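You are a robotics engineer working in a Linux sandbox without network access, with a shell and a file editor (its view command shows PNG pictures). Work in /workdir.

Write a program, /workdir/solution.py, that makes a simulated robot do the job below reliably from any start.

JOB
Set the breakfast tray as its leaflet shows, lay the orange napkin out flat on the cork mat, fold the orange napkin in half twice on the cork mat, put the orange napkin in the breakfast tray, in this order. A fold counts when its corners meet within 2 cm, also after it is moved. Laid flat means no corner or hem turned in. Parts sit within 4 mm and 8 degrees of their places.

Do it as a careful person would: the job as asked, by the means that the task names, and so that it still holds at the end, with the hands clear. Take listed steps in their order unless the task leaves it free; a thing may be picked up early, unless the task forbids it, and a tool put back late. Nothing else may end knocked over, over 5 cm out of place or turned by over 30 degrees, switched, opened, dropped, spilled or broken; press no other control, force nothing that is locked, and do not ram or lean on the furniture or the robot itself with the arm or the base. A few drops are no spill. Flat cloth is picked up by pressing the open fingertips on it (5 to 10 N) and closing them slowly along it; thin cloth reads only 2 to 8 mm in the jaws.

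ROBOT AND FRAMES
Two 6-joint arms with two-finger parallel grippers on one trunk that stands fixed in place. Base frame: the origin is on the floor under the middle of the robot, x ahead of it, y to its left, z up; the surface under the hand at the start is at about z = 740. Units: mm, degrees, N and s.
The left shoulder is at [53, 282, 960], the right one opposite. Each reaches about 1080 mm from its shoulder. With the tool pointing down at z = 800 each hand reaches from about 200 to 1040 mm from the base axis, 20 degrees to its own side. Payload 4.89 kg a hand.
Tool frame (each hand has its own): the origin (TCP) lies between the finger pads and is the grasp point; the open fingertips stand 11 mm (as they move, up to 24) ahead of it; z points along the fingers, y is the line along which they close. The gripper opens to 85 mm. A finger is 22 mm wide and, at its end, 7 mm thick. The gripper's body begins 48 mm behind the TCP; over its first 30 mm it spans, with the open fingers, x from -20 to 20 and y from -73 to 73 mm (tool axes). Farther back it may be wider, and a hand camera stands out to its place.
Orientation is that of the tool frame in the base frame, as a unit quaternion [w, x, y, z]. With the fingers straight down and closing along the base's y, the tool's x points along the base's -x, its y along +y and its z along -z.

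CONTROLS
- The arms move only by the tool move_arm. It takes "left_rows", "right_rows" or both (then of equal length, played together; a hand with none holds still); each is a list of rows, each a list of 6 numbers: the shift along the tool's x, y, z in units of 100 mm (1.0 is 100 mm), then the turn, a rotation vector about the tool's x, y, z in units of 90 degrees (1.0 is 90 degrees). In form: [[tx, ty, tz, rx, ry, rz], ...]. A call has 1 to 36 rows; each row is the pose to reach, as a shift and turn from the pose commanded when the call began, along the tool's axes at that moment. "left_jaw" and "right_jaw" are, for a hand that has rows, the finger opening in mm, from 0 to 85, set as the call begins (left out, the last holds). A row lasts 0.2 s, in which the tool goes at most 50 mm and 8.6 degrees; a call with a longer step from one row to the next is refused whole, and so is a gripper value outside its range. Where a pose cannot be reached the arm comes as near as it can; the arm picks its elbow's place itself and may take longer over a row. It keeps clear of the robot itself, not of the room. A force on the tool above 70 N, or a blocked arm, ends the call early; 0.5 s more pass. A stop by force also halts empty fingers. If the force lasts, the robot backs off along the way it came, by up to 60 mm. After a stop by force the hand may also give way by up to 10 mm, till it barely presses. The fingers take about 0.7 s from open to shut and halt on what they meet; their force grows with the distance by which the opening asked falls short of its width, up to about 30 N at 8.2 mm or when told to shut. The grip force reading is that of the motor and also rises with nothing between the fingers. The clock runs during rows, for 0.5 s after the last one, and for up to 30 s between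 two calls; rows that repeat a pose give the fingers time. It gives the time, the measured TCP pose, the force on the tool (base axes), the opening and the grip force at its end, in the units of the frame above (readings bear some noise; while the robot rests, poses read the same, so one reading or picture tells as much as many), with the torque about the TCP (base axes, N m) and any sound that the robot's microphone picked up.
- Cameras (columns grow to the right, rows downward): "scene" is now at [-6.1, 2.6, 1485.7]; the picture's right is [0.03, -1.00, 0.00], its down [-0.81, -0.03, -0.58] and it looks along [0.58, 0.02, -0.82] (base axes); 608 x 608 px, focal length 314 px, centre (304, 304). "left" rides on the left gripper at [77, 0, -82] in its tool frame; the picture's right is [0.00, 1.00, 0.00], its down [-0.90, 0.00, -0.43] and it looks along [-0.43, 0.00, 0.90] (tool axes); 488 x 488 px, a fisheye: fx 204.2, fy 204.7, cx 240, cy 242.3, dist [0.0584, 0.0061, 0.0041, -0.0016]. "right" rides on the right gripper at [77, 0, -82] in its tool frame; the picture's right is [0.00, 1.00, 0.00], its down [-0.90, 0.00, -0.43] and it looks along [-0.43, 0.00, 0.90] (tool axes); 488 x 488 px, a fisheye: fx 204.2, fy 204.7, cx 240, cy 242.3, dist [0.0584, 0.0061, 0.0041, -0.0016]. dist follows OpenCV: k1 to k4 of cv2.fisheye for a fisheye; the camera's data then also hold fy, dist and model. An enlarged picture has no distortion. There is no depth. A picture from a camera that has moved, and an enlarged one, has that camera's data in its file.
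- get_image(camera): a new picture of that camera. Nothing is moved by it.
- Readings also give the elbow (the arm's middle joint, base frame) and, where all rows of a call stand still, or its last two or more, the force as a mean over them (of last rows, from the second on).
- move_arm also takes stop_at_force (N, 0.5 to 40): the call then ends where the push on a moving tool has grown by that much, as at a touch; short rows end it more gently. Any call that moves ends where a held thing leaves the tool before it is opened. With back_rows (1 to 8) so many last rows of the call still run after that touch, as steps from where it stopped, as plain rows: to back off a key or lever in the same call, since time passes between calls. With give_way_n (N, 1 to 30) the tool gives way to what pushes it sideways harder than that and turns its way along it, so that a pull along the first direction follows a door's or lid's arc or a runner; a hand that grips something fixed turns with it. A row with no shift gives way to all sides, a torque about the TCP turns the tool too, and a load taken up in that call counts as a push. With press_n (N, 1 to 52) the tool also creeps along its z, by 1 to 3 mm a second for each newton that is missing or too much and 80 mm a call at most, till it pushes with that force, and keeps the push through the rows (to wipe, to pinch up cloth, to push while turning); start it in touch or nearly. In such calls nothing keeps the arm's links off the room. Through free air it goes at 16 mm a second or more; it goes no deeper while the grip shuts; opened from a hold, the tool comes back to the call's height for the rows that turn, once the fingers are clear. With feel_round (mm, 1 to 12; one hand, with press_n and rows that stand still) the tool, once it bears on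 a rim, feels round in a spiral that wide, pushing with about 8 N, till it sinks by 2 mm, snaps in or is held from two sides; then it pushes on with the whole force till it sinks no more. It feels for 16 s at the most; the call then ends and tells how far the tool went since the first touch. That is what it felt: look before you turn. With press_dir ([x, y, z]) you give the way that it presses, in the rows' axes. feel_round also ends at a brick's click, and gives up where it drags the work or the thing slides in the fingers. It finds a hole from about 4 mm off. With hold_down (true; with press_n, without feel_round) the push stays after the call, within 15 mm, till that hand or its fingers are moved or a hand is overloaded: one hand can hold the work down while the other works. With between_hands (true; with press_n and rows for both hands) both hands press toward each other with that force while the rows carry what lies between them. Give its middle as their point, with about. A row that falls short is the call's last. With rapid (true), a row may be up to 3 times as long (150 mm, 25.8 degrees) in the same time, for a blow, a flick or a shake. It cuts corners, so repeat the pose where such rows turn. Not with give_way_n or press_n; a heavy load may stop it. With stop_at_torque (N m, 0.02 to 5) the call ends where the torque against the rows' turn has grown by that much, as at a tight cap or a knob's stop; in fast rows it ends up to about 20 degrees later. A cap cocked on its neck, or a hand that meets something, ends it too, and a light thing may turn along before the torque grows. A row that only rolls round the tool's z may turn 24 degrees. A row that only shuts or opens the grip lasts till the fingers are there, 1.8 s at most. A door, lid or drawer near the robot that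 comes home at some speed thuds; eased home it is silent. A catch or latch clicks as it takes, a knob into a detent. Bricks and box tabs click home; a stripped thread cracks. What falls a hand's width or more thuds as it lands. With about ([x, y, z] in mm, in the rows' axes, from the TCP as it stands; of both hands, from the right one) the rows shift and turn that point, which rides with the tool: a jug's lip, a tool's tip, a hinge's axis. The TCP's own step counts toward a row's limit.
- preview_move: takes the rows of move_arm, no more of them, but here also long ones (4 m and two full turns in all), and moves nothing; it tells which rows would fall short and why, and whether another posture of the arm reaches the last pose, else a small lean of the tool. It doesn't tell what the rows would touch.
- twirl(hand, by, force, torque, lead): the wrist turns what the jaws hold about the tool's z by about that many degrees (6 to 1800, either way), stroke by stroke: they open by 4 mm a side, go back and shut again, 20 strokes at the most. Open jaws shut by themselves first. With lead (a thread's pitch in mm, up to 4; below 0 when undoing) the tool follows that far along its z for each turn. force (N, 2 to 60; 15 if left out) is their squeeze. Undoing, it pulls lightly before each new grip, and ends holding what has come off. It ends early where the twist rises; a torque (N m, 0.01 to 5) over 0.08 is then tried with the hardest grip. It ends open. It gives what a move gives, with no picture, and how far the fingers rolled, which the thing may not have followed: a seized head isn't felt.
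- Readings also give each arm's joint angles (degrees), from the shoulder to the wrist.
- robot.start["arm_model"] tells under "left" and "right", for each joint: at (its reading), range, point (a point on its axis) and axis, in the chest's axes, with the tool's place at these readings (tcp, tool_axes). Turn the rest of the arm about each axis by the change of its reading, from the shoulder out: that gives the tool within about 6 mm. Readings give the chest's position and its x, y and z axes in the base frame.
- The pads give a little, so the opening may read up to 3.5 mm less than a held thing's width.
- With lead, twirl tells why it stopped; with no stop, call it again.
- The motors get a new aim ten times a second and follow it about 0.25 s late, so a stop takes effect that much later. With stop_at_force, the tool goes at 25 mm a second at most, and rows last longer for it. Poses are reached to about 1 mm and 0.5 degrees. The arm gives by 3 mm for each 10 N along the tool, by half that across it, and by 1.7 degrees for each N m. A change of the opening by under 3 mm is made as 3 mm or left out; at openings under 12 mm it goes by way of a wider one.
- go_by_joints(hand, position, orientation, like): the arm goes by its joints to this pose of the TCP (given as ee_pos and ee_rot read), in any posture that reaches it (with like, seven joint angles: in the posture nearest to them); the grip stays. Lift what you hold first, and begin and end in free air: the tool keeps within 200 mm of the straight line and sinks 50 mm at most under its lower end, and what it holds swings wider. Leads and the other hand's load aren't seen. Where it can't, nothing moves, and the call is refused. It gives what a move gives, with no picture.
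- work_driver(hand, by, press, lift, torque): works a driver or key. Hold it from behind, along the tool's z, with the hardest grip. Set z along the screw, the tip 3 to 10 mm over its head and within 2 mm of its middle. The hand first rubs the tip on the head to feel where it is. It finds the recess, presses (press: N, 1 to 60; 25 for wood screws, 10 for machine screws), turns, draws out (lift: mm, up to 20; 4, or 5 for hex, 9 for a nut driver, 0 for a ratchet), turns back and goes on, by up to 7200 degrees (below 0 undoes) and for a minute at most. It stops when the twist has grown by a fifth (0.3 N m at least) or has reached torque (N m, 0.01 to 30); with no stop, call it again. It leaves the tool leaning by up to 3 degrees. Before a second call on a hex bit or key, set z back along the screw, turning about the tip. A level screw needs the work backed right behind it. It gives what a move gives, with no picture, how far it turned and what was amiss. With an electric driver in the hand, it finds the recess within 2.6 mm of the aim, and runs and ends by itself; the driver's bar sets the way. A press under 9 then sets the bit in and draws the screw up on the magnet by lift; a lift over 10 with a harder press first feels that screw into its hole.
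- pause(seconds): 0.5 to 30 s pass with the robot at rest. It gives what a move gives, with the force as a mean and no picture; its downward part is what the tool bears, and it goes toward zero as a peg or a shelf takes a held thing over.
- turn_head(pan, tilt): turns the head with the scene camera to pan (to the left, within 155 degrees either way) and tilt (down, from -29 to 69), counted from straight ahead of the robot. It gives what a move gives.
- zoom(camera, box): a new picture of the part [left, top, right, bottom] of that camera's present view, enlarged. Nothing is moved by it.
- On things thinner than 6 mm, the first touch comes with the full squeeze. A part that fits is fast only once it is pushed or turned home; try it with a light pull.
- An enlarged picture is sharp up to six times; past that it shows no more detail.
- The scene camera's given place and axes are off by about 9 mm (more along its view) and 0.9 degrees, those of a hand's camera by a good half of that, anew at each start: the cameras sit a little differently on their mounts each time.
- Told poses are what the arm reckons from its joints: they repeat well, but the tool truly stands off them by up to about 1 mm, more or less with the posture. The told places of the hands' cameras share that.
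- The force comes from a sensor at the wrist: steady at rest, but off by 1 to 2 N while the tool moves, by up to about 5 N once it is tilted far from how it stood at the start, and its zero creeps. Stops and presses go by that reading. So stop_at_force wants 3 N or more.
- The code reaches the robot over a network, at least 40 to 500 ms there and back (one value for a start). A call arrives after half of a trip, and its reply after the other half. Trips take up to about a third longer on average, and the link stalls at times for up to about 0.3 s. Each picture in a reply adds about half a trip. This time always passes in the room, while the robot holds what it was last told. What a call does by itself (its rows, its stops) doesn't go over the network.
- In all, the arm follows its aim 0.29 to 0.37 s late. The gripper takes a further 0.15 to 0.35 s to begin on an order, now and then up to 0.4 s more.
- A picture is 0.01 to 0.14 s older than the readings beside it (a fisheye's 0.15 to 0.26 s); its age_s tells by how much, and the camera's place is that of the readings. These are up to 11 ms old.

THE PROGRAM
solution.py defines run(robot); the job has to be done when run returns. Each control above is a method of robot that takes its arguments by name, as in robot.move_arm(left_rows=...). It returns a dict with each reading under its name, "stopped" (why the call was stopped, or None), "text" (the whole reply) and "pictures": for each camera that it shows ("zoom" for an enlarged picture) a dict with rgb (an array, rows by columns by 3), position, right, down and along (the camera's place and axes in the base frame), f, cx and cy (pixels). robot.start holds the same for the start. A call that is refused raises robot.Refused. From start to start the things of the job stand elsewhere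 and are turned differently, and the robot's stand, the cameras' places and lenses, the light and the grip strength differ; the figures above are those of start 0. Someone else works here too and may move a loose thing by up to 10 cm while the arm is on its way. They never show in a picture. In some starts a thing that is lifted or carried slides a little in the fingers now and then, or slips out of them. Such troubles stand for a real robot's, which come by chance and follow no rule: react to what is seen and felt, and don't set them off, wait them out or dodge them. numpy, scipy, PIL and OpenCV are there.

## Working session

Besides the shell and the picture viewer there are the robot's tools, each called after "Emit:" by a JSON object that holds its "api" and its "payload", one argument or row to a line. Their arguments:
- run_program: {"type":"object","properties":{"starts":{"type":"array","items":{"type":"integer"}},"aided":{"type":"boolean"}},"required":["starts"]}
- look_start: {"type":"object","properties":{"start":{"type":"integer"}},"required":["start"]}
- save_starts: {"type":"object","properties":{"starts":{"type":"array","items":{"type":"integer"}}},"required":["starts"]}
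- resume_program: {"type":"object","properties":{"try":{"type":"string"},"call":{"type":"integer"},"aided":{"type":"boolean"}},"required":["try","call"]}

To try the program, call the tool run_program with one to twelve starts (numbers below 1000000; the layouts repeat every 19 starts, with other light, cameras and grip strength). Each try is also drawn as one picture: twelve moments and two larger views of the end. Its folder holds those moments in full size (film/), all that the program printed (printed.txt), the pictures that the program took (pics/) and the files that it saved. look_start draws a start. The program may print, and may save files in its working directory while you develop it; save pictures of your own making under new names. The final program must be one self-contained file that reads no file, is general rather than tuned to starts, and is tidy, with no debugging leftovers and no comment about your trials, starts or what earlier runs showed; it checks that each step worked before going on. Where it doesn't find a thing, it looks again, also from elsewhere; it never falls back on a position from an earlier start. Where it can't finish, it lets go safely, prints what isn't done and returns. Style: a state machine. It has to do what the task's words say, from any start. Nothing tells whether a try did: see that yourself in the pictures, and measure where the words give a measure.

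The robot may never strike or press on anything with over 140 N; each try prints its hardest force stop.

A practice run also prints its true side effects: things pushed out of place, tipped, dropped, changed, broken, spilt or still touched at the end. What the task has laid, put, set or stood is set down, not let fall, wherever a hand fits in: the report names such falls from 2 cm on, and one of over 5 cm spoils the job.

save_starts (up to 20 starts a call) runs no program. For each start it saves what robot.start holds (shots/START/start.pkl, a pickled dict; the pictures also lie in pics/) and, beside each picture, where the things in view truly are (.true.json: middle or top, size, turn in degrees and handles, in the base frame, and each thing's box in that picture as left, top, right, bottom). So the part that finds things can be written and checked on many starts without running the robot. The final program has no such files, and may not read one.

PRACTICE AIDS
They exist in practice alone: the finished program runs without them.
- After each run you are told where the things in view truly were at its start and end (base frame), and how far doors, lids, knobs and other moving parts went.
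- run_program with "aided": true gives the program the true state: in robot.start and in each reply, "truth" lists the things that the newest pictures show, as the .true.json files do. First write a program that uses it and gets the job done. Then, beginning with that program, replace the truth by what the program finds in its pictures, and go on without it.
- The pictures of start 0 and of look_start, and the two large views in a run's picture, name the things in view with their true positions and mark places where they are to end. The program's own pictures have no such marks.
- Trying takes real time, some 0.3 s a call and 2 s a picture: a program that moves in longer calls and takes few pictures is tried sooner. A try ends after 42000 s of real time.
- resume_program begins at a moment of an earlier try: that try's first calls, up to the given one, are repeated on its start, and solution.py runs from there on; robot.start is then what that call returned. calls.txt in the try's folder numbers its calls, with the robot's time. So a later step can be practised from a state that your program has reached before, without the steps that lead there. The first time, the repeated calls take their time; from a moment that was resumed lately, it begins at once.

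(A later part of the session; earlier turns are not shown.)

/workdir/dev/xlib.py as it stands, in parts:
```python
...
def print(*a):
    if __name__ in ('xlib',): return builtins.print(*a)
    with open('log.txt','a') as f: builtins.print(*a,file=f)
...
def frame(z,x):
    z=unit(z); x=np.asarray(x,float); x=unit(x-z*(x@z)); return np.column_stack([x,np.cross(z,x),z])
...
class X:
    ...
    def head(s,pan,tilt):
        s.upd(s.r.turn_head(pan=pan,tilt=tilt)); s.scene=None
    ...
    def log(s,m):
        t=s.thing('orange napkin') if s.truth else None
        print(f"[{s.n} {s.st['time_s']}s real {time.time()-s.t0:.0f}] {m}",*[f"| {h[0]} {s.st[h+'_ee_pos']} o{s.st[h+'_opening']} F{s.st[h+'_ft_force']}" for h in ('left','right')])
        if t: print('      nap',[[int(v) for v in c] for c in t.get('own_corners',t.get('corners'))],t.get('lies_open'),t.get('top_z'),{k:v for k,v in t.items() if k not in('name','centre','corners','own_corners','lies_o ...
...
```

Emit:
{"api": "run_program", "payload": {
  "starts": [1,2,5,7,9,10,11,14],
  "aided": true
}}

```text
start 1: the program ran to its end; ended at 39 s after 26 calls; force stops 0; side effects: none; picture: runs/006_start1/film.png
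truly, at the start (base frame, mm): egg cup middle [499.0, -271.0, 763.0], turned -81.0 degrees; boiled egg middle [517.0, -383.0, 771.0], turned -94.0 degrees; salt pot middle [513.0, -181.0, 768.0], turned -163.0 degrees; pepper pot middle [530.0, -61.0, 768.0], turned -5.0 degrees; little jam jar middle [514.0, -457.0, 762.0], turned 66.0 degrees; orange napkin middle [657.0, 454.0, 758.0], its own corners [[615.0, 467.0, 745.0], [640.0, 379.0, 741.0], [657.0, 536.0, 756.0], [644.0, 545.0, 741.0]], 20% lying open; cork mat top [663.0, 175.0, 743.0], turned -90.0 degrees; breakfast tray top [688.0, -170.0, 746.0], turned -90.0 degrees; breakfast tray middle [688.0, -210.0, 752.0], turned -90.0 degrees; breakfast tray leaflet middle [981.0, -174.0, 873.0], turned -92.0 degrees; egg ring middle [517.0, -383.0, 746.0], turned -94.0 degrees
truly, at the end (base frame, mm): egg cup middle [499.0, -271.0, 763.0], turned -81.0 degrees; boiled egg middle [517.0, -383.0, 771.0], turned -94.0 degrees; salt pot middle [513.0, -181.0, 768.0], turned -163.0 degrees; pepper pot middle [530.0, -61.0, 768.0], turned -5.0 degrees; little jam jar middle [514.0, -457.0, 762.0], turned 66.0 degrees; orange napkin middle [657.0, 454.0, 758.0], its own corners [[615.0, 467.0, 745.0], [640.0, 379.0, 741.0], [657.0, 536.0, 756.0], [644.0, 545.0, 741.0]], 20% lying open; cork mat top [663.0, 175.0, 743.0], turned -90.0 degrees; breakfast tray top [688.0, -170.0, 746.0], turned -90.0 degrees; breakfast tray middle [688.0, -210.0, 752.0], turned -90.0 degrees; egg ring middle [517.0, -383.0, 746.0], turned -94.0 degrees; rack post middle [543.0, 920.0, 872.0], turned -90.0 degrees

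start 2: the program ran to its end; ended at 40 s after 26 calls; force stops 0; side effects: none; picture: runs/006_start2/film.png
truly, at the start (base frame, mm): egg cup middle [447.0, -326.0, 763.0], turned 118.0 degrees; boiled egg middle [447.0, -642.0, 767.0], turned 97.0 degrees; salt pot middle [469.0, -488.0, 768.0], turned 155.0 degrees; pepper pot middle [407.0, -242.0, 768.0], turned 135.0 degrees; little jam jar middle [456.0, -409.0, 762.0], turned 104.0 degrees; orange napkin middle [592.0, 258.0, 761.0], its own corners [[566.0, 282.0, 741.0], [604.0, 178.0, 743.0], [542.0, 284.0, 741.0], [581.0, 364.0, 741.0]], 19% lying open; cork mat top [613.0, -25.0, 743.0], turned -90.0 degrees; breakfast tray top [638.0, -370.0, 746.0], turned -90.0 degrees; egg ring middle [456.0, -552.0, 746.0], turned -90.0 degrees; breakfast tray middle [638.0, -410.0, 752.0], turned -90.0 degrees
truly, at the end (base frame, mm): egg cup middle [447.0, -326.0, 763.0], turned 118.0 degrees; boiled egg middle [447.0, -642.0, 767.0], turned 97.0 degrees; salt pot middle [431.0, -461.0, 768.0], turned 150.0 degrees; pepper pot middle [407.0, -242.0, 768.0], turned 135.0 degrees; little jam jar middle [456.0, -409.0, 762.0], turned 104.0 degrees; orange napkin middle [592.0, 258.0, 761.0], its own corners [[566.0, 282.0, 741.0], [604.0, 178.0, 743.0], [542.0, 284.0, 741.0], [581.0, 364.0, 741.0]], 19% lying open; cork mat top [613.0, -25.0, 743.0], turned -90.0 degrees; breakfast tray top [638.0, -370.0, 746.0], turned -90.0 degrees; breakfast tray middle [638.0, -410.0, 752.0], turned -90.0 degrees; egg ring middle [456.0, -552.0, 746.0], turned -90.0 degrees; rack post middle [493.0, 720.0, 872.0], turned -90.0 degrees; rack post middle [563.0, 720.0, 872.0], turned -90.0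 degrees; rack post middle [633.0, 720.0, 872.0], turned -90.0 degrees; rack post middle [703.0, 720.0, 872.0], turned -90.0 degrees

start 5: the program ran to its end; ended at 34 s after 26 calls; force stops 0; side effects: none; picture: runs/006_start5/film.png
truly, at the start (base frame, mm): egg cup middle [664.0, -596.0, 763.0], turned -92.0 degrees; boiled egg middle [548.0, -504.0, 771.0], turned -95.0 degrees; salt pot middle [573.0, -223.0, 768.0], turned 11.0 degrees; pepper pot middle [561.0, -445.0, 768.0], turned 94.0 degrees; little jam jar middle [560.0, -346.0, 762.0], turned -82.0 degrees; orange napkin middle [692.0, 333.0, 762.0], its own corners [[673.0, 370.0, 742.0], [653.0, 260.0, 742.0], [642.0, 349.0, 786.0], [725.0, 424.0, 741.0]], 18% lying open; cork mat top [713.0, 25.0, 743.0], turned -90.0 degrees; breakfast tray top [738.0, -320.0, 746.0], turned -90.0 degrees; egg ring middle [548.0, -504.0, 746.0], turned -95.0 degrees; breakfast tray middle [738.0, -360.0, 752.0], turned -90.0 degrees
truly, at the end (base frame, mm): egg cup middle [664.0, -596.0, 763.0], turned -92.0 degrees; boiled egg middle [548.0, -504.0, 771.0], turned -95.0 degrees; salt pot middle [573.0, -223.0, 768.0], turned 11.0 degrees; pepper pot middle [561.0, -445.0, 768.0], turned 94.0 degrees; little jam jar middle [560.0, -346.0, 762.0], turned -82.0 degrees; orange napkin middle [692.0, 333.0, 762.0], its own corners [[673.0, 370.0, 742.0], [653.0, 260.0, 742.0], [642.0, 349.0, 786.0], [725.0, 424.0, 741.0]], 18% lying open; cork mat top [713.0, 25.0, 743.0], turned -90.0 degrees; breakfast tray top [738.0, -320.0, 746.0], turned -90.0 degrees; egg ring middle [548.0, -504.0, 746.0], turned -95.0 degrees; breakfast tray middle [738.0, -360.0, 752.0], turned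 -90.0 degrees; rack post middle [593.0, 770.0, 872.0], turned -90.0 degrees; rack post middle [663.0, 770.0, 872.0], turned -90.0 degrees; breakfast tray leaflet middle [1000.0, -387.0, 873.0], turned -82.0 degrees; rack post middle [733.0, 770.0, 872.0], turned -90.0 degrees

start 7: the program ran to its end; ended at 37 s after 26 calls; force stops 0; side effects: none; picture: runs/006_start7/film.png
truly, at the start (base frame, mm): egg cup middle [556.0, -425.0, 763.0], turned -90.0 degrees; boiled egg middle [548.0, -316.0, 767.0], turned 102.0 degrees; salt pot middle [523.0, -228.0, 768.0], turned -170.0 degrees; pepper pot middle [577.0, -231.0, 768.0], turned 34.0 degrees; little jam jar middle [612.0, -629.0, 762.0], turned -178.0 degrees; orange napkin middle [715.0, 349.0, 760.0], its own corners [[705.0, 367.0, 741.0], [676.0, 255.0, 743.0], [681.0, 328.0, 787.0], [772.0, 451.0, 741.0]], 22% lying open; cork mat top [713.0, 25.0, 743.0], turned -90.0 degrees; breakfast tray top [738.0, -320.0, 746.0], turned -90.0 degrees; egg ring middle [556.0, -502.0, 746.0], turned -90.0 degrees; breakfast tray middle [738.0, -360.0, 752.0], turned -90.0 degrees
truly, at the end (base frame, mm): egg cup middle [556.0, -425.0, 763.0], turned -90.0 degrees; boiled egg middle [548.0, -316.0, 767.0], turned 102.0 degrees; salt pot middle [523.0, -228.0, 768.0], turned -170.0 degrees; pepper pot middle [577.0, -231.0, 768.0], turned 34.0 degrees; little jam jar middle [612.0, -629.0, 762.0], turned -178.0 degrees; orange napkin middle [715.0, 349.0, 760.0], its own corners [[705.0, 367.0, 741.0], [676.0, 255.0, 743.0], [681.0, 328.0, 787.0], [772.0, 451.0, 741.0]], 22% lying open; cork mat top [713.0, 25.0, 743.0], turned -90.0 degrees; breakfast tray top [738.0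, -320.0, 746.0], turned -90.0 degrees; breakfast tray middle [738.0, -360.0, 752.0], turned -90.0 degrees; egg ring middle [556.0, -502.0, 746.0], turned -90.0 degrees; rack post middle [593.0, 770.0, 872.0], turned -90.0 degrees; rack post middle [663.0, 770.0, 872.0], turned -90.0 degrees; rack post middle [733.0, 770.0, 872.0], turned -90.0 degrees; breakfast tray leaflet middle [1017.0, -345.0, 873.0], turned -93.0 degrees

start 9: the program ran to its end; ended at 36 s after 26 calls; force stops 0; side effects: none; picture: runs/006_start9/film.png
truly, at the start (base frame, mm): egg cup middle [645.0, -373.0, 763.0], turned -8.0 degrees; boiled egg middle [673.0, -515.0, 767.0], turned -106.0 degrees; salt pot middle [653.0, -188.0, 768.0], turned 72.0 degrees; pepper pot middle [759.0, -527.0, 768.0], turned 44.0 degrees; little jam jar middle [667.0, -300.0, 762.0], turned 73.0 degrees; orange napkin middle [785.0, 366.0, 763.0], its own corners [[781.0, 395.0, 741.0], [769.0, 280.0, 742.0], [754.0, 336.0, 786.0], [818.0, 465.0, 741.0]], 19% lying open; cork mat top [813.0, 75.0, 743.0], turned -90.0 degrees; breakfast tray top [838.0, -270.0, 746.0], turned -90.0 degrees; egg ring middle [656.0, -452.0, 746.0], turned -90.0 degrees; breakfast tray middle [838.0, -310.0, 752.0], turned -90.0 degrees
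truly, at the end (base frame, mm): egg cup middle [645.0, -373.0, 763.0], turned -8.0 degrees; boiled egg middle [673.0, -515.0, 767.0], turned -106.0 degrees; salt pot middle [653.0, -188.0, 768.0], turned 72.0 degrees; pepper pot middle [759.0, -527.0, 768.0], turned 44.0 degrees; little jam jar middle [667.0, -300.0, 762.0], turned 73.0 degrees; orange napkin middle [785.0, 366.0, 763.0], its own corners [[781.0, 395.0, 741.0], [769.0, 280.0, 742.0], [754.0, 336.0, 786.0], [818.0, 465.0, 741.0]], 19% lying open; cork mat top [813.0, 75.0, 743.0], turned -90.0 degrees; breakfast tray top [838.0, -270.0, 746.0], turned -90.0 degrees; egg ring middle [656.0, -452.0, 746.0], turned -90.0 degrees; breakfast tray middle [838.0, -310.0, 752.0], turned -90.0 degrees; brownie middle [738.0, -862.0, 762.0], turned -87.0 degrees; lemon square middle [838.0, -862.0, 762.0], turned -92.0 degrees; cooling board middle [788.0, -905.0, 745.0], turned -90.0 degrees; rack post middle [693.0, 820.0, 872.0], turned -90.0 degrees; raspberry square middle [838.0, -948.0, 762.0], turned -85.0 degrees; breakfast tray leaflet middle [1113.0, -256.0, 873.0], turned -94.0 degrees

start 10: the program ran to its end; ended at 28 s after 26 calls; force stops 0; side effects: none; picture: runs/006_start10/film.png
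truly, at the start (base frame, mm): egg cup middle [304.0, -320.0, 763.0], turned -86.0 degrees; boiled egg middle [357.0, -513.0, 767.0], turned -100.0 degrees; salt pot middle [276.0, -90.0, 768.0], turned -67.0 degrees; pepper pot middle [273.0, -212.0, 768.0], turned 132.0 degrees; little jam jar middle [332.0, -235.0, 762.0], turned -95.0 degrees; orange napkin middle [419.0, 458.0, 762.0], its own corners [[398.0, 476.0, 741.0], [432.0, 374.0, 743.0], [368.0, 499.0, 754.0], [419.0, 560.0, 741.0]], 17% lying open; cork mat top [463.0, 125.0, 743.0], turned -90.0 degrees; breakfast tray top [488.0, -220.0, 746.0], turned -90.0 degrees; breakfast tray middle [488.0, -260.0, 752.0], turned -90.0 degrees; breakfast tray leaflet middle [796.0, -89.0, 873.0], turned -82.0 degrees; egg ring middle [306.0, -402.0, 746.0], turned -90.0 degrees
truly, at the end (base frame, mm): egg cup middle [304.0, -320.0, 763.0], turned -86.0 degrees; boiled egg middle [357.0, -513.0, 767.0], turned -100.0 degrees; salt pot middle [276.0, -90.0, 768.0], turned -67.0 degrees; pepper pot middle [273.0, -212.0, 768.0], turned 132.0 degrees; little jam jar middle [332.0, -235.0, 762.0], turned -95.0 degrees; orange napkin middle [419.0, 458.0, 762.0], its own corners [[398.0, 476.0, 741.0], [432.0, 374.0, 743.0], [368.0, 499.0, 754.0], [419.0, 560.0, 741.0]], 17% lying open; cork mat top [463.0, 125.0, 743.0], turned -90.0 degrees; breakfast tray top [488.0, -220.0, 746.0], turned -90.0 degrees; egg ring middle [306.0, -402.0, 746.0], turned -90.0 degrees; breakfast tray middle [488.0, -260.0, 752.0], turned -90.0 degrees; rack post middle [483.0, 870.0, 872.0], turned -90.0 degrees; rack post middle [553.0, 870.0, 872.0], turned -90.0 degrees

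start 11: the program ran to its end; ended at 37 s after 26 calls; force stops 0; side effects: none; picture: runs/006_start11/film.png
truly, at the start (base frame, mm): egg cup middle [749.0, -420.0, 763.0], turned -77.0 degrees; boiled egg middle [675.0, -278.0, 767.0], turned -47.0 degrees; salt pot middle [633.0, -57.0, 768.0], turned -101.0 degrees; pepper pot middle [627.0, -119.0, 768.0], turned -100.0 degrees; little jam jar middle [645.0, -186.0, 762.0], turned -13.0 degrees; orange napkin middle [843.0, 474.0, 759.0], its own corners [[812.0, 479.0, 743.0], [851.0, 384.0, 742.0], [792.0, 528.0, 764.0], [805.0, 546.0, 741.0]], 20% lying open; cork mat top [813.0, 175.0, 743.0], turned -90.0 degrees; breakfast tray top [838.0, -170.0, 746.0], turned -90.0 degrees; egg ring middle [656.0, -352.0, 746.0], turned -90.0 degrees; breakfast tray middle [838.0, -210.0, 752.0], turned -90.0 degrees
truly, at the end (base frame, mm): egg cup middle [749.0, -420.0, 763.0], turned -77.0 degrees; boiled egg middle [675.0, -278.0, 767.0], turned -47.0 degrees; salt pot middle [633.0, -57.0, 768.0], turned -101.0 degrees; pepper pot middle [627.0, -119.0, 768.0], turned -100.0 degrees; little jam jar middle [645.0, -186.0, 762.0], turned -13.0 degrees; orange napkin middle [843.0, 474.0, 759.0], its own corners [[812.0, 479.0, 743.0], [851.0, 384.0, 742.0], [792.0, 528.0, 764.0], [805.0, 546.0, 741.0]], 20% lying open; cork mat top [813.0, 175.0, 743.0], turned -90.0 degrees; breakfast tray top [838.0, -170.0, 746.0], turned -90.0 degrees; egg ring middle [656.0, -352.0, 746.0], turned -90.0 degrees; breakfast tray middle [838.0, -210.0, 752.0], turned -90.0 degrees

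start 14: the program ran to its end; ended at 28 s after 26 calls; force stops 0; side effects: none; picture: runs/006_start14/film.png
truly, at the start (base frame, mm): egg cup middle [248.0, -669.0, 763.0], turned -108.0 degrees; boiled egg middle [295.0, -572.0, 767.0], turned 139.0 degrees; salt pot middle [380.0, -494.0, 768.0], turned -135.0 degrees; pepper pot middle [352.0, -542.0, 768.0], turned -121.0 degrees; little jam jar middle [320.0, -634.0, 762.0], turned -144.0 degrees; orange napkin middle [854.0, -250.0, 763.0], its own corners [[865.0, -211.0, 741.0], [785.0, -297.0, 743.0], [850.0, -216.0, 767.0], [958.0, -195.0, 741.0]], 20% lying open; cork mat top [663.0, -486.0, 743.0], turned -135.0 degrees; breakfast tray top [437.0, -748.0, 746.0], turned -135.0 degrees; egg ring middle [180.0, -748.0, 746.0], turned -135.0 degrees; breakfast tray middle [409.0, -776.0, 752.0], turned -135.0 degrees; lemon square middle [18.0, -1167.0, 762.0], turned -137.0 degrees; brownie middle [-52.0, -1096.0, 762.0], turned -132.0 degrees; breakfast tray leaflet middle [596.0, -1009.0, 873.0], turned -132.0 degrees
truly, at the end (base frame, mm): egg cup middle [248.0, -669.0, 763.0], turned -108.0 degrees; boiled egg middle [295.0, -572.0, 767.0], turned 139.0 degrees; salt pot middle [380.0, -494.0, 768.0], turned -135.0 degrees; pepper pot middle [352.0, -542.0, 768.0], turned -121.0 degrees; little jam jar middle [320.0, -634.0, 762.0], turned -144.0 degrees; orange napkin middle [854.0, -250.0, 763.0], its own corners [[865.0, -211.0, 741.0], [785.0, -297.0, 743.0], [850.0, -216.0, 767.0], [958.0, -195.0, 741.0]], 20% lying open; cork mat top [663.0, -486.0, 743.0], turned -135.0 degrees; breakfast tray top [437.0, -748.0, 746.0], turned -135.0 degrees; breakfast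 tray middle [409.0, -776.0, 752.0], turned -135.0 degrees; egg ring middle [180.0, -748.0, 746.0], turned -135.0 degrees
```

```bash
cd /workdir; grep -E "STOP|TEXT" runs/006*/log.txt | cut -c1-220; python3 -c "
import pickle,cv2,numpy as np
rows=[]
for s in (10,11,14):
    D=pickle.load(open(f'runs/006_start{s}/data.pkl','rb'))
    rows.append(np.hstack([cv2.resize(D[k]['rgb'],(330,330),interpolation=cv2.INTER_AREA) for k in ('scene','both','tray','cal0','cal1','cal2')]))
D=pickle.load(open(f'runs/006_start5/data.pkl','rb'))
rows.append(np.hstack([cv2.resize(D[k]['rgb'],(330,330),interpolation=cv2.INTER_AREA) for k in ('nap','egg cup','boiled egg','little jam jar','salt pot','pepper pot')]))
cv2.imwrite('pics/m.png',np.vstack(rows)[...,::-1])
"
```

```text
(no output)
```

View /workdir/pics/m.png

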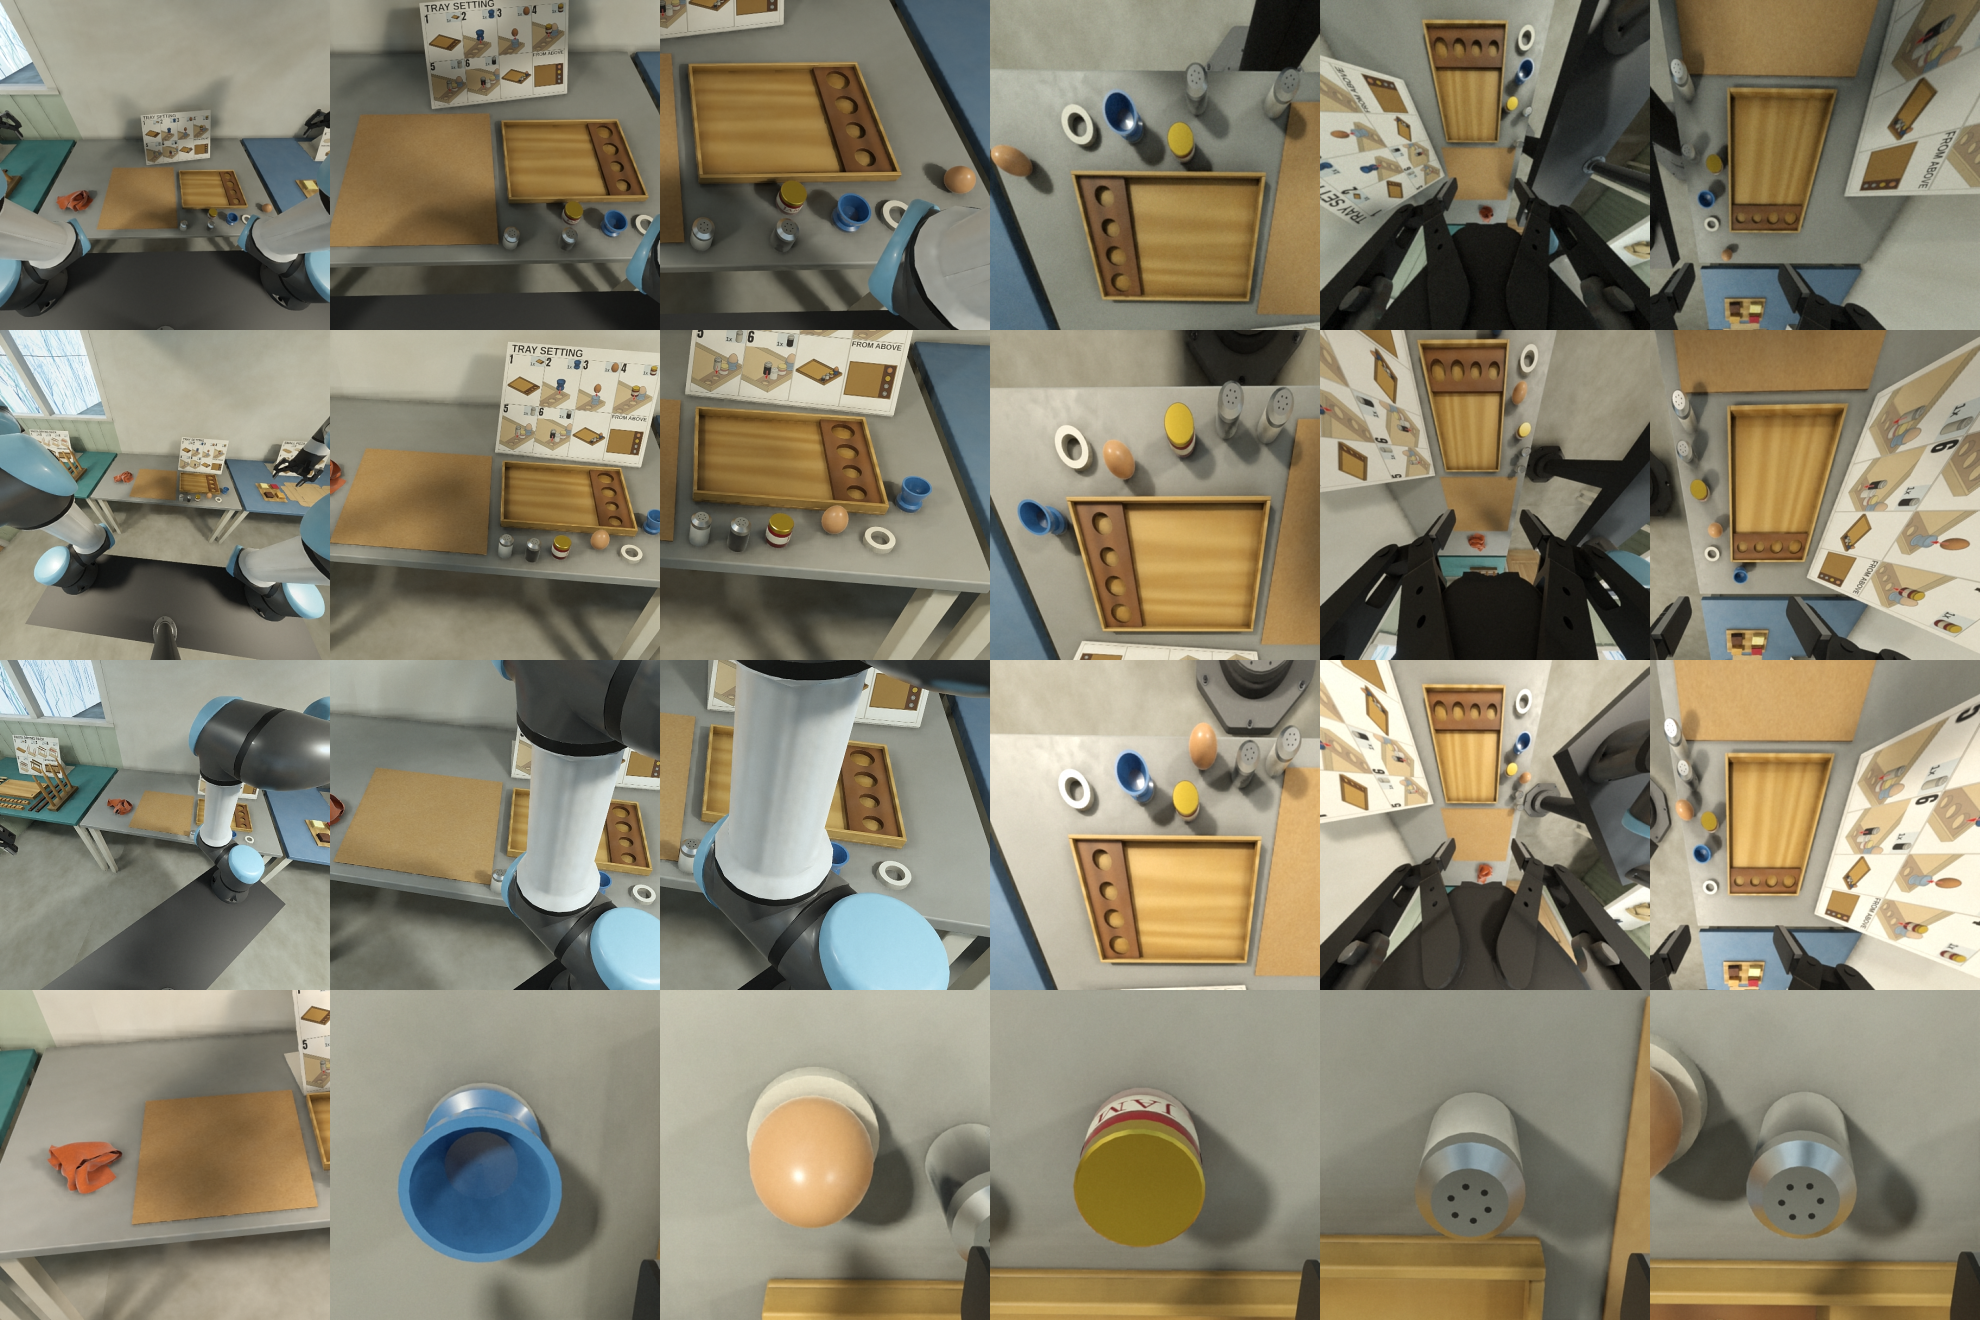

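```bash
cd /workdir
cd dev; cat > p1_base.py <<'EOF'
"""Sets the breakfast tray, then spreads, folds and serves the napkin.

Lengths are in mm, angles in degrees, and places in the robot's base frame.
"""
import itertools
from collections import Counter, namedtuple

import cv2
import numpy as np
from scipy.optimize import least_squares
from scipy.spatial.transform import Rotation

UP = np.array([0.0, 0.0, 1.0])
SIDE = {"left": 1, "right": -1}

TABLE_Z = 740.0
MAT_SIZE = (380.0, 380.0, 3.0)
TRAY_SIZE = (240.0, 330.0, 24.0)
MAT_Z = TABLE_Z + MAT_SIZE[2]
TRAY_FLOOR_Z = TABLE_Z + 6.0

Pose = namedtuple("Pose", "p R")


# ---------------------------------------------------------------- geometry

def vec(*values):
    return np.array(values, float)


def norm(v):
    return np.linalg.norm(v, axis=-1)


def unit(v):
    return v / np.maximum(norm(v), 1e-9)[..., None]


def at_height(p, z):
    return vec(p[0], p[1], z)


def level(v):
    return at_height(v, 0.0)


def heading(angle):
    a = np.radians(angle)
    return np.stack([np.cos(a), np.sin(a), np.zeros_like(a)], -1)


def bearing(v):
    return np.degrees(np.arctan2(v[..., 1], v[..., 0]))


def wrap(angle, period=360.0):
    return (angle + period / 2) % period - period / 2


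def spin(axis, angle):
    return Rotation.from_rotvec(unit(axis) * np.radians(angle)).as_matrix()


def tool_down(yaw):
    """Fingers straight down, closing across the heading `yaw`, with the camera behind."""
    return spin(UP, yaw) @ np.diag([-1.0, 1.0, -1.0])


def circle(centre, radius, count=24):
    return centre + radius * heading(np.arange(count) * 360.0 / count)


class Slab:
    """A box that lies on the table; `ahead` and `left` are its own axes."""

    def __init__(self, size, x, y, yaw):
        self.size, self.place, self.yaw = size, vec(x, y, yaw), yaw
        self.centre = vec(x, y, TABLE_Z)
        self.ahead, self.left = heading(yaw), heading(yaw + 90.0)

    def point(self, ahead, left, z=TABLE_Z):
        return at_height(self.centre + ahead * self.ahead + left * self.left, z)

    def local(self, points):
        return (points - self.centre) @ np.column_stack([self.ahead, self.left])

    def outside_by(self, points):
        return (np.abs(self.local(points)) - vec(*self.size[:2]) / 2).max(-1)

    def vertices(self):
        a, b, h = self.size
        return np.array([self.point(i * a / 2, j * b / 2, TABLE_Z + k * h)
                         for i in (-1, 1) for j in (-1, 1) for k in (0, 1)])


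# ----------------------------------------------------------------- cameras

class View:
    """A picture with its camera; `error` (shift, turn) corrects the camera's told place."""

    def __init__(self, picture, error=(0.0,) * 6):
        self.picture, self.rgb = picture, picture["rgb"]
        told = np.column_stack([picture["right"], picture["down"], picture["along"]])
        self.position = picture["position"] + told @ error[:3]
        self.axes = told @ Rotation.from_rotvec(np.radians(error[3:])).as_matrix()
        self.focal = vec(picture["f"], picture.get("fy", picture["f"]))
        self.middle = vec(picture["cx"], picture["cy"])
        self.dist = picture.get("dist")

    def _bent(self, angle):
        return angle * np.polyval(np.r_[self.dist[::-1], 1.0], angle ** 2)

    def project(self, points):
        q = (points - self.position) @ self.axes
        if self.dist is None:
            return self.middle + self.focal * q[..., :2] / np.maximum(q[..., 2:], 1.0)
        angle = np.arctan2(norm(q[..., :2]), q[..., 2])
        return self.middle + self.focal * unit(q[..., :2]) * self._bent(angle)[..., None]

    def slopes(self, pixels):
        q = (pixels - self.middle) / self.focal
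        if self.dist is None:
            return q
        angles = np.linspace(0.0, 1.5, 300)
        return unit(q) * np.tan(np.interp(norm(q), self._bent(angles), angles))[..., None]

    def on_plane(self, pixels, z):
        rays = self.slopes(pixels) @ self.axes[:, :2].T + self.axes[:, 2]
        return self.position + rays * ((z - self.position[2]) / rays[..., 2:])

    def pixels_per_mm(self, point):
        return self.focal[0] / ((point - self.position) @ self.axes[:, 2])

    def shows(self, points, margin=2):
        pixels = self.project(points)
        return np.all((pixels >= margin) & (pixels < len(self.rgb) - margin), -1)

    def sample(self, image, points):
        return sample(image, self.project(points))

    def zoom_box(self, points):
        """The square of this view whose enlargement frames the points most tightly."""
        size = len(self.rgb)
        wanted = self.slopes(np.clip(self.project(points), 1, size - 1))
        centres = np.arange(8, size, 6)
        x, y, half = (g.ravel() for g in np.meshgrid(centres, centres, np.arange(20, size // 2, 5)))
        fits = (np.minimum(x, y) >= half) & (np.maximum(x, y) + half <= size)
        boxes = np.column_stack([x - half, y - half, x + half, y + half])[fits]
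        corners = self.slopes(boxes[:, [[0, 1], [2, 1], [0, 3], [2, 3]]])
        low, high = corners.min(1), corners.max(1)
        centre, span = (low + high) / 2, (high - low).max(1) / 2
        needed = np.maximum(wanted.max(0) - centre, centre - wanted.min(0)).max(1)
        return boxes[np.argmin(span + 20 * np.maximum(needed - span, 0))].tolist()


def sample(image, pixels):
    grid = np.float32(pixels if pixels.ndim == 3 else pixels[None])
    values = cv2.remap(image, grid[..., 0], grid[..., 1], cv2.INTER_LINEAR)
    return values if pixels.ndim == 3 else values[0]


class Plan:
    """A square grid on a level plane, to look at a picture from straight above."""

    def __init__(self, centre, half, step=1.0):
        self.origin, self.step = centre - vec(half, half, 0), step
        cells = np.arange(int(2 * half / step) + 1)
        self.points = self.point(np.stack(np.meshgrid(cells, cells), -1))

    def point(self, cells):
        return self.origin + self.step * (np.asarray(cells, float) @ np.eye(2, 3))


EOF
cat > p2_see.py <<'EOF'
# ----------------------------------------------------- colours and outlines

class Colours:
    """A picture's colours, with the cast of its grey surfaces taken out."""

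    def __init__(self, rgb):
        image = cv2.GaussianBlur(np.float32(rgb), (0, 0), 0.8)
        high, low = image.max(-1), image.min(-1)
        grey = image[(high - low < 0.22 * high) & (high > 60) & (high < 245)]
        if len(grey) > 2000:
            image /= np.median(grey / grey.mean(1, keepdims=True), axis=0)
        self.hue, self.saturation, self.value = cv2.split(cv2.cvtColor(image, cv2.COLOR_RGB2HSV))
        self.warmth = image[..., 0] - image[..., 2]
        self.light = image.mean(-1)

    def mask(self, low_hue, high_hue, saturation):
        in_range = (self.hue - low_hue) % 360 < high_hue - low_hue
        return np.uint8(in_range & (self.saturation > saturation) & (self.value > 25))


def disc(radius):
    return cv2.getStructuringElement(cv2.MORPH_ELLIPSE, (2 * int(radius) + 1,) * 2)


def outlines(mask):
    found, _ = cv2.findContours(mask, cv2.RETR_EXTERNAL, cv2.CHAIN_APPROX_NONE)
    return sorted(found, key=cv2.contourArea, reverse=True)


def match_edges(view, image, vertices, reach, spacing=3.0):
    """Finds where `image` falls off near the outline of a convex body.

    Gives the outline points as weights on the vertices, their outward normals,
    the matching pixels, and the share of the outline that was matched.
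    """
    pixels = view.project(vertices)
    hull = cv2.convexHull(np.float32(pixels), returnPoints=False).ravel()
    weights, normals = [], []
    for a, b in zip(hull, np.roll(hull, -1)):
        side = pixels[b] - pixels[a]
        count = int(np.clip(norm(side) / spacing, 1, 120))
        part = np.zeros((count, len(vertices)))
        part[:, b] = (np.arange(count) + 0.5) / count
        part[:, a] = 1 - part[:, b]
        normal = unit(vec(side[1], -side[0]))
        weights.append(part)
        normals.append(np.tile(normal * np.sign(normal @ (pixels[a] - pixels.mean(0))), (count, 1)))
    weights, normals = np.vstack(weights), np.vstack(normals)
    start = view.project(weights @ vertices)
    steps = np.arange(-reach - 1, reach + 1.1, 0.5)
    fall = -np.gradient(sample(image, start[:, None] + steps[:, None] * normals[:, None]), axis=1)
    best = np.argmax(fall[:, 1:-1], axis=1) + 1
    before, peak, after = (fall[np.arange(len(best)), best + k] for k in (-1, 0, 1))
    offset = steps[best] + 0.25 * (after - before) / np.maximum(2 * peak - before - after, 1e-6)
    good = (peak > 2.0) & (peak >= np.maximum(before, after)) & view.shows(weights @ vertices, reach + 3)
    return weights[good], normals[good], (start + offset[:, None] * normals)[good], good.mean()


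def fit_outlines(model, start, spread, reaches):
    """Fits parameters so that the bodies of model(x) = [(view, image, vertices)] meet their edges.

    `spread` is how far each parameter is expected to stray from `start`.
    Gives the parameters and, for each body, the share of its outline that was seen.
    """
    x = start
    for reach in reaches:
        matches = [match_edges(*body, reach) for body in model(x)]

        def residuals(y):
            gaps = [np.sum((view.project(weights @ vertices) - pixels) * normals, 1)
                    for (view, _, vertices), (weights, normals, pixels, _) in zip(model(y), matches)]
            gaps = np.concatenate(gaps)
            soft = max(0.5, reach / 5)
            return np.r_[gaps / (1 + (gaps / soft) ** 2) ** 0.4, 2.0 * (y - start) / spread]

        x = least_squares(residuals, x, x_scale=spread, max_nfev=12).x
    return x, [match_edges(*body, 1.5)[3] for body in model(x)]


# ------------------------------------------------------------ mat and tray

def find_slab(view, size, around, facing):
    """The wood- or cork-coloured rectangle of this size that the view shows, or None."""
    plan = Plan(at_height(around, TABLE_Z + size[2] / 2), 800, 3.0)
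    mask = view.sample(Colours(view.rgb).mask(20, 50, 0.3), plan.points)
    mask = cv2.morphologyEx(cv2.morphologyEx(mask, cv2.MORPH_CLOSE, disc(1)), cv2.MORPH_OPEN, disc(11))
    best, least = None, 0.2
    for outline in outlines(mask):
        cell, sides, angle = cv2.minAreaRect(outline)
        if cv2.contourArea(outline) < 0.7 * sides[0] * sides[1]:
            continue
        yaw = facing + wrap(angle - facing, 90.0)
        if abs(wrap(yaw - angle, 180.0)) > 45:
            sides = sides[::-1]
        misfit = np.abs(np.log(vec(*sides) * plan.step / size[:2])).max()
        if misfit < least:
            best, least = Slab(size, *plan.point(cell)[:2], yaw), misfit
    return best


def refine_slab(view, slab, reaches=(20, 8, 3)):
    """The slab fitted to its edges in the view, and the share of them that was seen."""
    warmth = Colours(view.rgb).warmth
    place, seen = fit_outlines(lambda x: [(view, warmth, Slab(slab.size, *x).vertices())],
                               slab.place, vec(30, 30, 8), reaches)
    return Slab(slab.size, *place), seen[0]


def calibrate(pictures, mat, tray):
    """Fits the cameras' mounting errors and both slabs to pictures [(camera, picture)].

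    Gives the errors by camera, the mat, the tray and the mean share of the tray's outline seen.
    """
    cameras = sorted({camera for camera, _ in pictures})
    warmths = [Colours(picture["rgb"]).warmth for _, picture in pictures]

    def unpack(x):
        return dict(zip(cameras, x[6:].reshape(-1, 6))), Slab(MAT_SIZE, *x[:3]), Slab(TRAY_SIZE, *x[3:6])

    def model(x):
        errors, *slabs = unpack(x)
        views = [View(picture, errors[camera]) for camera, picture in pictures]
        return [(view, warmth, slab.vertices()) for view, warmth in zip(views, warmths) for slab in slabs]

    start = np.r_[mat.place, tray.place, np.zeros(6 * len(cameras))]
    spread = np.r_[(30, 30, 5) * 2, (5, 5, 7, 0.6, 0.6, 0.6) * len(cameras)]
    x, seen = fit_outlines(model, start, spread, (16, 10, 5, 3, 2))
    return (*unpack(x), float(np.mean(seen[1::2])))


EOF
cat > tl.py <<'EOF'
import pickle,time,glob,json,sys,os
for f in sorted(glob.glob('/workdir/dev/p[1-8]_*.py')): exec(compile(open(f).read(),f,'exec'))
np.set_printoptions(precision=1, suppress=True, linewidth=200)
def T(truth,n,key='centre'): return next(t for t in truth if t['name']==n and key in t)
def loadpic(f):
    p={k:(np.array(v) if isinstance(v,list) else v) for k,v in json.load(open(f[:-4]+'.json')).items()}; p['rgb']=cv2.imread(f)[...,::-1].copy(); return p
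def grid(ims,cols,out='/workdir/pics/m.png',size=None):
    if size: ims=[cv2.resize(i,(size,size*i.shape[0]//i.shape[1]),interpolation=cv2.INTER_AREA) for i in ims]
    ims=list(ims)+[np.zeros_like(ims[0])]*(-len(ims)%cols)
    cv2.imwrite(out,np.vstack([np.hstack(ims[i:i+cols]) for i in range(0,len(ims),cols)])[...,::-1])
EOF
cat > t1.py <<'EOF'
from tl import *
for s in (1,2,5,7,9,10,11,14):
    D=pickle.load(open(f'../runs/006_start{s}/data.pkl','rb')); t0=time.time()
    tm=T(D['truth'],'cork mat','top'); tt=T(D['truth'],'breakfast tray'); M=vec(*tm['top'][:2],tm['yaw']+90); Tr=vec(*tt['centre'][:2],tt['yaw']+90)
    v=View(D['scene']); f=bearing(v.axes[:,2]); c=heading(f)*700
    mat=find_slab(v,MAT_SIZE,c,f); tray0=find_slab(v,TRAY_SIZE,c,f)
    tray=find_slab(View(D['fish0']),TRAY_SIZE,c,mat.yaw)
    print(s,mat.place-M,tray0 and tray0.place-Tr,tray.place-Tr)
    e,mat,tray,seen=calibrate([('scene',D['both']),('scene',D['nap'])]+[('right',D[k]) for k in ('cal0','cal1','cal2')],mat,tray)
    print('    ',mat.place-M,tray.place-Tr,round(seen,2),e['right'],e['scene'],round(time.time()-t0,1))
    pickle.dump((e,mat.place,tray.place),open(f'../runs/006_start{s}/cal.pkl','wb'))
EOF
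python3 t1.py
```

```text
1 [-28.  -17.9  -0. ] [-27.5 -12.4  -0. ] [ 0.5 -7.2  0.7]
     [-1.7  1.8  0.3] [0.5 1.1 0.3] 0.83 [ 5.6  1.6 -2.5 -0.2  0.2 -0. ] [-8.2 -0.8 -6.2  1.2 -0.5 -0.2] 1.0
2 [-14.   24.4  -0. ] [-15.   31.4  -0. ] [-1.5 -3.1 -0. ]
     [ 0.1  1.7 -0.2] [-1.   0.7 -0.2] 0.86 [ 4.1  0.4 -2.1 -0.5 -0.4  0.2] [  5.8  -0.5 -13.3   0.9   0.8  -0. ] 1.0
5 [17.1 -0.6  0. ] [22.1 -7.1  0. ] [-4.9 -8.6  0. ]
     [ 0.2 -0.1 -0.2] [-1.2 -1.1 -0.3] 0.84 [ 4.   4.1  5.9 -0.   0.2 -0.3] [-0.3  9.8  1.1 -0.1 -0.   0.7] 1.1
7 [ 8.7 -4.1 -0. ] [10.7 -4.6 -0. ] [ 6.2 -1.6 -0. ]
     [-1.4  1.2  0.2] [-0.4  0.5  0.1] 0.84 [ 0.4 -3.3 -4.6  0.   0.1 -0.3] [ -6.8   2.  -12.3  -0.2   0.1  -0.1] 1.0
9 [31.8 -9.6 -0.8] None [-3.6 -6.   0. ]
     [ 0.7  0.2 -0.1] [ 0.  -0.8 -0.1] 0.83 [-2.4  3.1  1.7 -0.3  0.6  0.4] [-3.   6.1  7.6 -0.6 -0.5 -0.3] 0.9
10 [7.  6.4 0. ] [4.1 0.2 0.8] [-7.5 -1.6  0. ]
     [-0.2  1.2 -0.1] [-1.   0.2 -0.1] 0.84 [-1.1  2.7 -0.1 -0.4  0.1 -0.3] [-6.   0.9  4.1 -0.3  0.6  0.3] 1.1
11 [3.9 9.2 0. ] [ 1.  13.2 -1.5] [-10.6  -1.8   0. ]
     [-0.5  0.9  0. ] [-0.6  0.1  0. ] 0.84 [-2.7  2.5 14.3 -0.8 -0.3  0. ] [ -3.1   7.8 -28.4   0.2   0.5   0.3] 1.0
14 [  6.7 -11.9   0. ] None [-4.1 -3.2  0. ]
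     [-2.4  0.3  0.2] [-2.1 -1.2  0.2] 0.75 [ 1.9  2.5 -1.4  0.2  0.3 -0.4] [-1.4  2.1 -4.6 -0.3 -0.3  0.1] 1.5
```

```bash
cd /workdir/dev; cat > t2.py <<'EOF'
from tl import *
ims=[]
for s,k,cam in ((14,'cal0','right'),(5,'tray','scene')):
    D=pickle.load(open(f'../runs/006_start{s}/data.pkl','rb')); e,m,t=pickle.load(open(f'../runs/006_start{s}/cal.pkl','rb'))
    v=View(D[k],e[cam]); tray=Slab(TRAY_SIZE,*t); S=900/len(v.rgb)
    im=cv2.resize(v.rgb,(900,900),interpolation=cv2.INTER_CUBIC)
    for sl in (tray,Slab(MAT_SIZE,*m)):
        w,n,px,_=match_edges(v,Colours(v.rgb).warmth,sl.vertices(),3)
        q=v.project(w@sl.vertices())
        r=np.sum((px-q)*n,1)
        for nn in np.unique(n,axis=0): i=(n==nn).all(1); print(s,k,sl.size[0],nn,i.sum(),round(np.median(r[i]),2))
        for p in q: cv2.circle(im,tuple(np.int32(((p+.5)*S-.5)*16)),12,(255,0,0),-1,cv2.LINE_AA,4)
    ims.append(im)
grid(ims,2)
EOF
python3 t2.py | awk '$(NF-1)>20'
```

```text
14 cal0 240.0 [-1.   0.3] 65 0.02
14 cal0 240.0 [-0.  1.] 71 0.09
14 cal0 240.0 [ 0. -1.] 95 0.12
14 cal0 240.0 [1.  0.1] 62 0.0
14 cal0 380.0 [-1.  -0.1] 103 0.07
14 cal0 380.0 [-0.  1.] 30 -0.22
5 tray 240.0 [-1.   0.2] 60 -0.03
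5 tray 240.0 [-0.1 -1. ] 104 -0.61
5 tray 240.0 [0.1 1. ] 112 -0.05
5 tray 240.0 [ 0.9 -0.5] 63 -0.31
5 tray 380.0 [ 1.  -0.2] 89 0.3
```

View /workdir/pics/m.png

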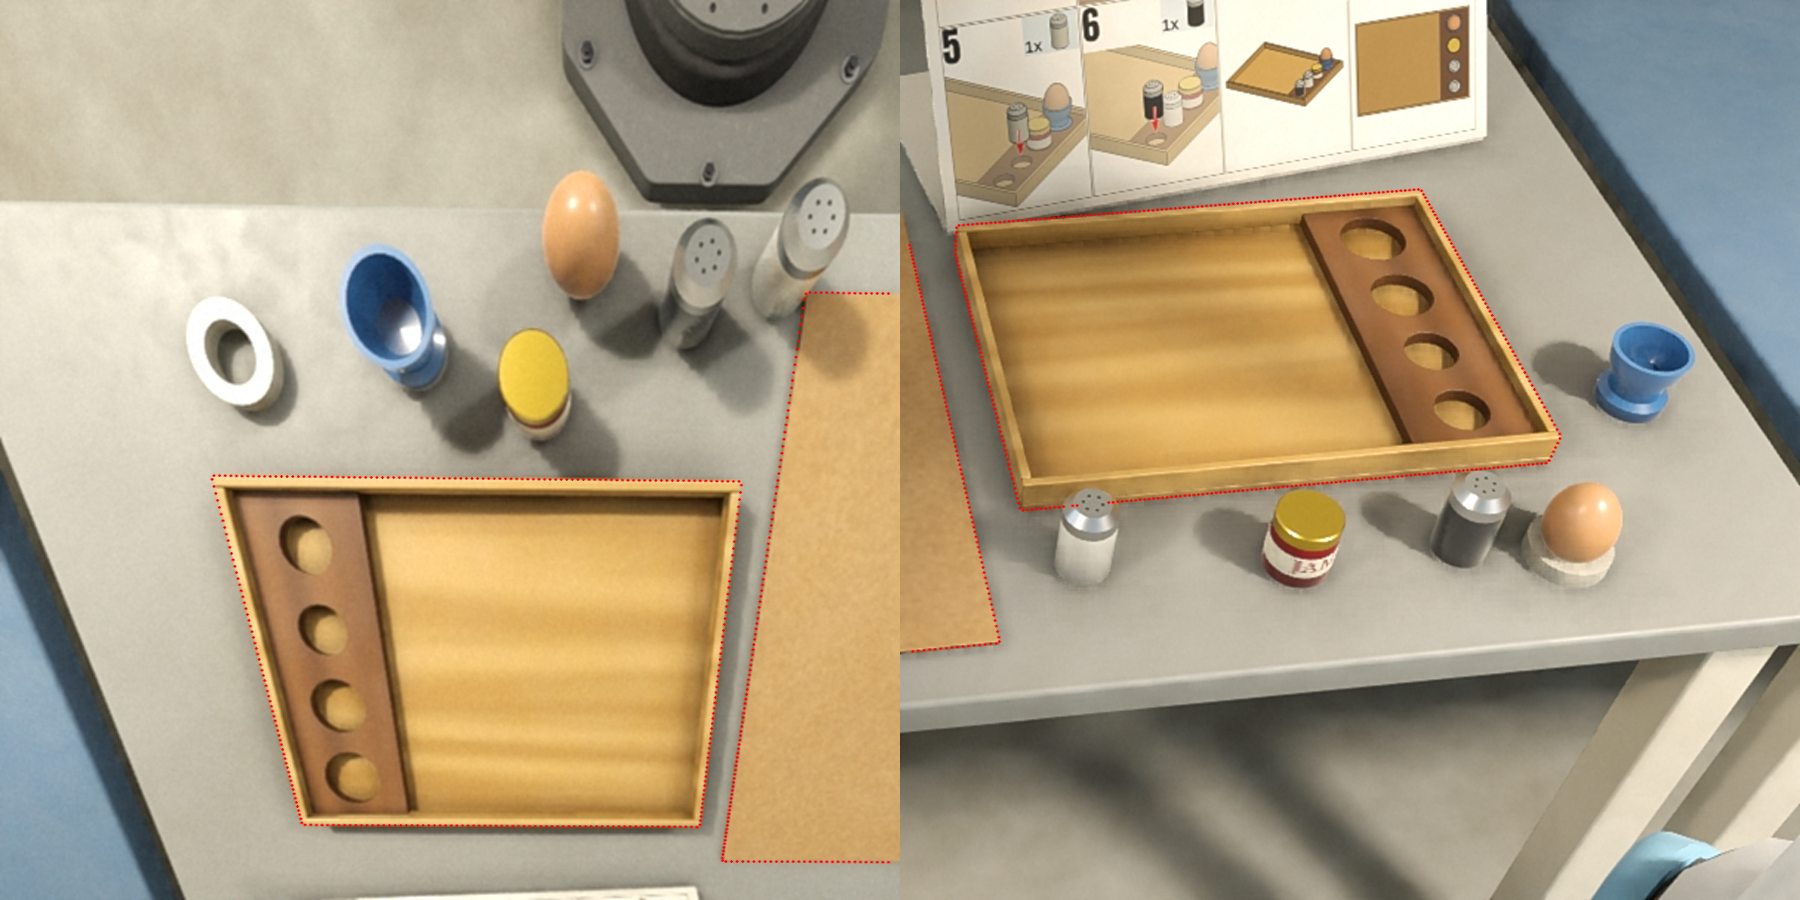

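```bash
cd /workdir/dev; python3 - <<'EOF'
s=open('p2_see.py').read()
s=s.replace("""        self.warmth = image[..., 0] - image[..., 2]
        self.light = image.mean(-1)
""","""        self.light = image.mean(-1)
        self.warmth = 150 * (image[..., 0] - image[..., 2]) / (self.light + 20)
""")
open('p2_see.py','w').write(s)
EOF
python3 t1.py | grep '^  '; cat > t3.py <<'EOF'
from tl import *
ims=[]
for k,cam in (('cal0','right'),('tray','scene'),('cal1','right')):
  acc=[]
  for s in (1,2,5,7,9,10,11):
    D=pickle.load(open(f'../runs/006_start{s}/data.pkl','rb')); e,m,t=pickle.load(open(f'../runs/006_start{s}/cal.pkl','rb'))
    v=View(D[k],e[cam]); tray,_=refine_slab(v,Slab(TRAY_SIZE,*t),(3,2))
    a=np.arange(-125,125,1/7); b=np.arange(-90,-150,-1/7)
    P=tray.point(0,0,756)+a[None,:,None]*tray.ahead+b[:,None,None]*tray.left
    acc.append(v.sample(v.rgb,P))
  im=np.uint8(np.clip(np.mean(acc,0)*1.3,0,255))
  for x in range(-120,121,10):
      cv2.line(im,((x+125)*7,0),((x+125)*7,420),(0,90,255),1); cv2.putText(im,str(x),((x+125)*7+2,12),0,.45,(255,255,255))
  for y in range(100,150,10): cv2.line(im,(0,(y-90)*7),(1750,(y-90)*7),(0,90,255),1); cv2.putText(im,str(y),(2,(y-90)*7-2),0,.45,(255,255,255))
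  ims.append(im)
grid(ims,1)
EOF
python3 t3.py
```

```text
     [-2.4  0.8  0.5] [1.5 1.7 0.4] 0.75 [ 4.1  3.7  0.1  0.1  0.4 -0. ] [-4.1 -0.  -3.8  1.2 -0.7 -0.4] 1.3
     [ 1.   0.8 -0.2] [ 1.3  0.8 -0.2] 0.74 [ 2.3  1.6 -0.9 -0.4 -0.3  0.4] [  7.1  -1.3 -10.9   1.    0.7  -0.1] 1.4
     [ 4.2  2.  -0.1] [ 4.7  2.  -0.2] 0.83 [ 1.7  7.8  1.7  0.   0.4 -0.1] [-0.2  6.9  5.3 -0.1 -0.2  0.6] 1.2
     [-1.8  0.3  0.3] [0.5 0.9 0.2] 0.74 [-1.9 -1.7 -2.4  0.3  0.3 -0.2] [ -3.4   2.3 -10.5  -0.2  -0.   -0.2] 1.4
     [ 2.4 -0.7 -0.2] [ 2.1 -0.8 -0.2] 0.78 [-2.9  3.7  2.9 -0.2  0.6  0.6] [-2.3  4.5 10.5 -0.6 -0.5 -0.3] 1.7
     [-1.4  0.3  0.1] [-0.6  0.8  0.1] 0.81 [-1.6  3.1  1.5 -0.3  0.2 -0.5] [-1.7  1.9  5.3 -0.3  0.4  0.2] 1.5
     [0.2 0.1 0. ] [1.4 0.2 0.1] 0.69 [-4.3  3.6 15.4 -0.7 -0.2  0.2] [ -1.3   7.2 -25.8   0.2   0.5   0.3] 1.3
     [ 2.  -1.7  0.3] [ 4.1 -3.6  0.2] 0.75 [ 1.   7.1 -5.5  0.3  0.4 -0.3] [-0.1 -1.6  0.  -0.3 -0.4  0. ] 1.5
```

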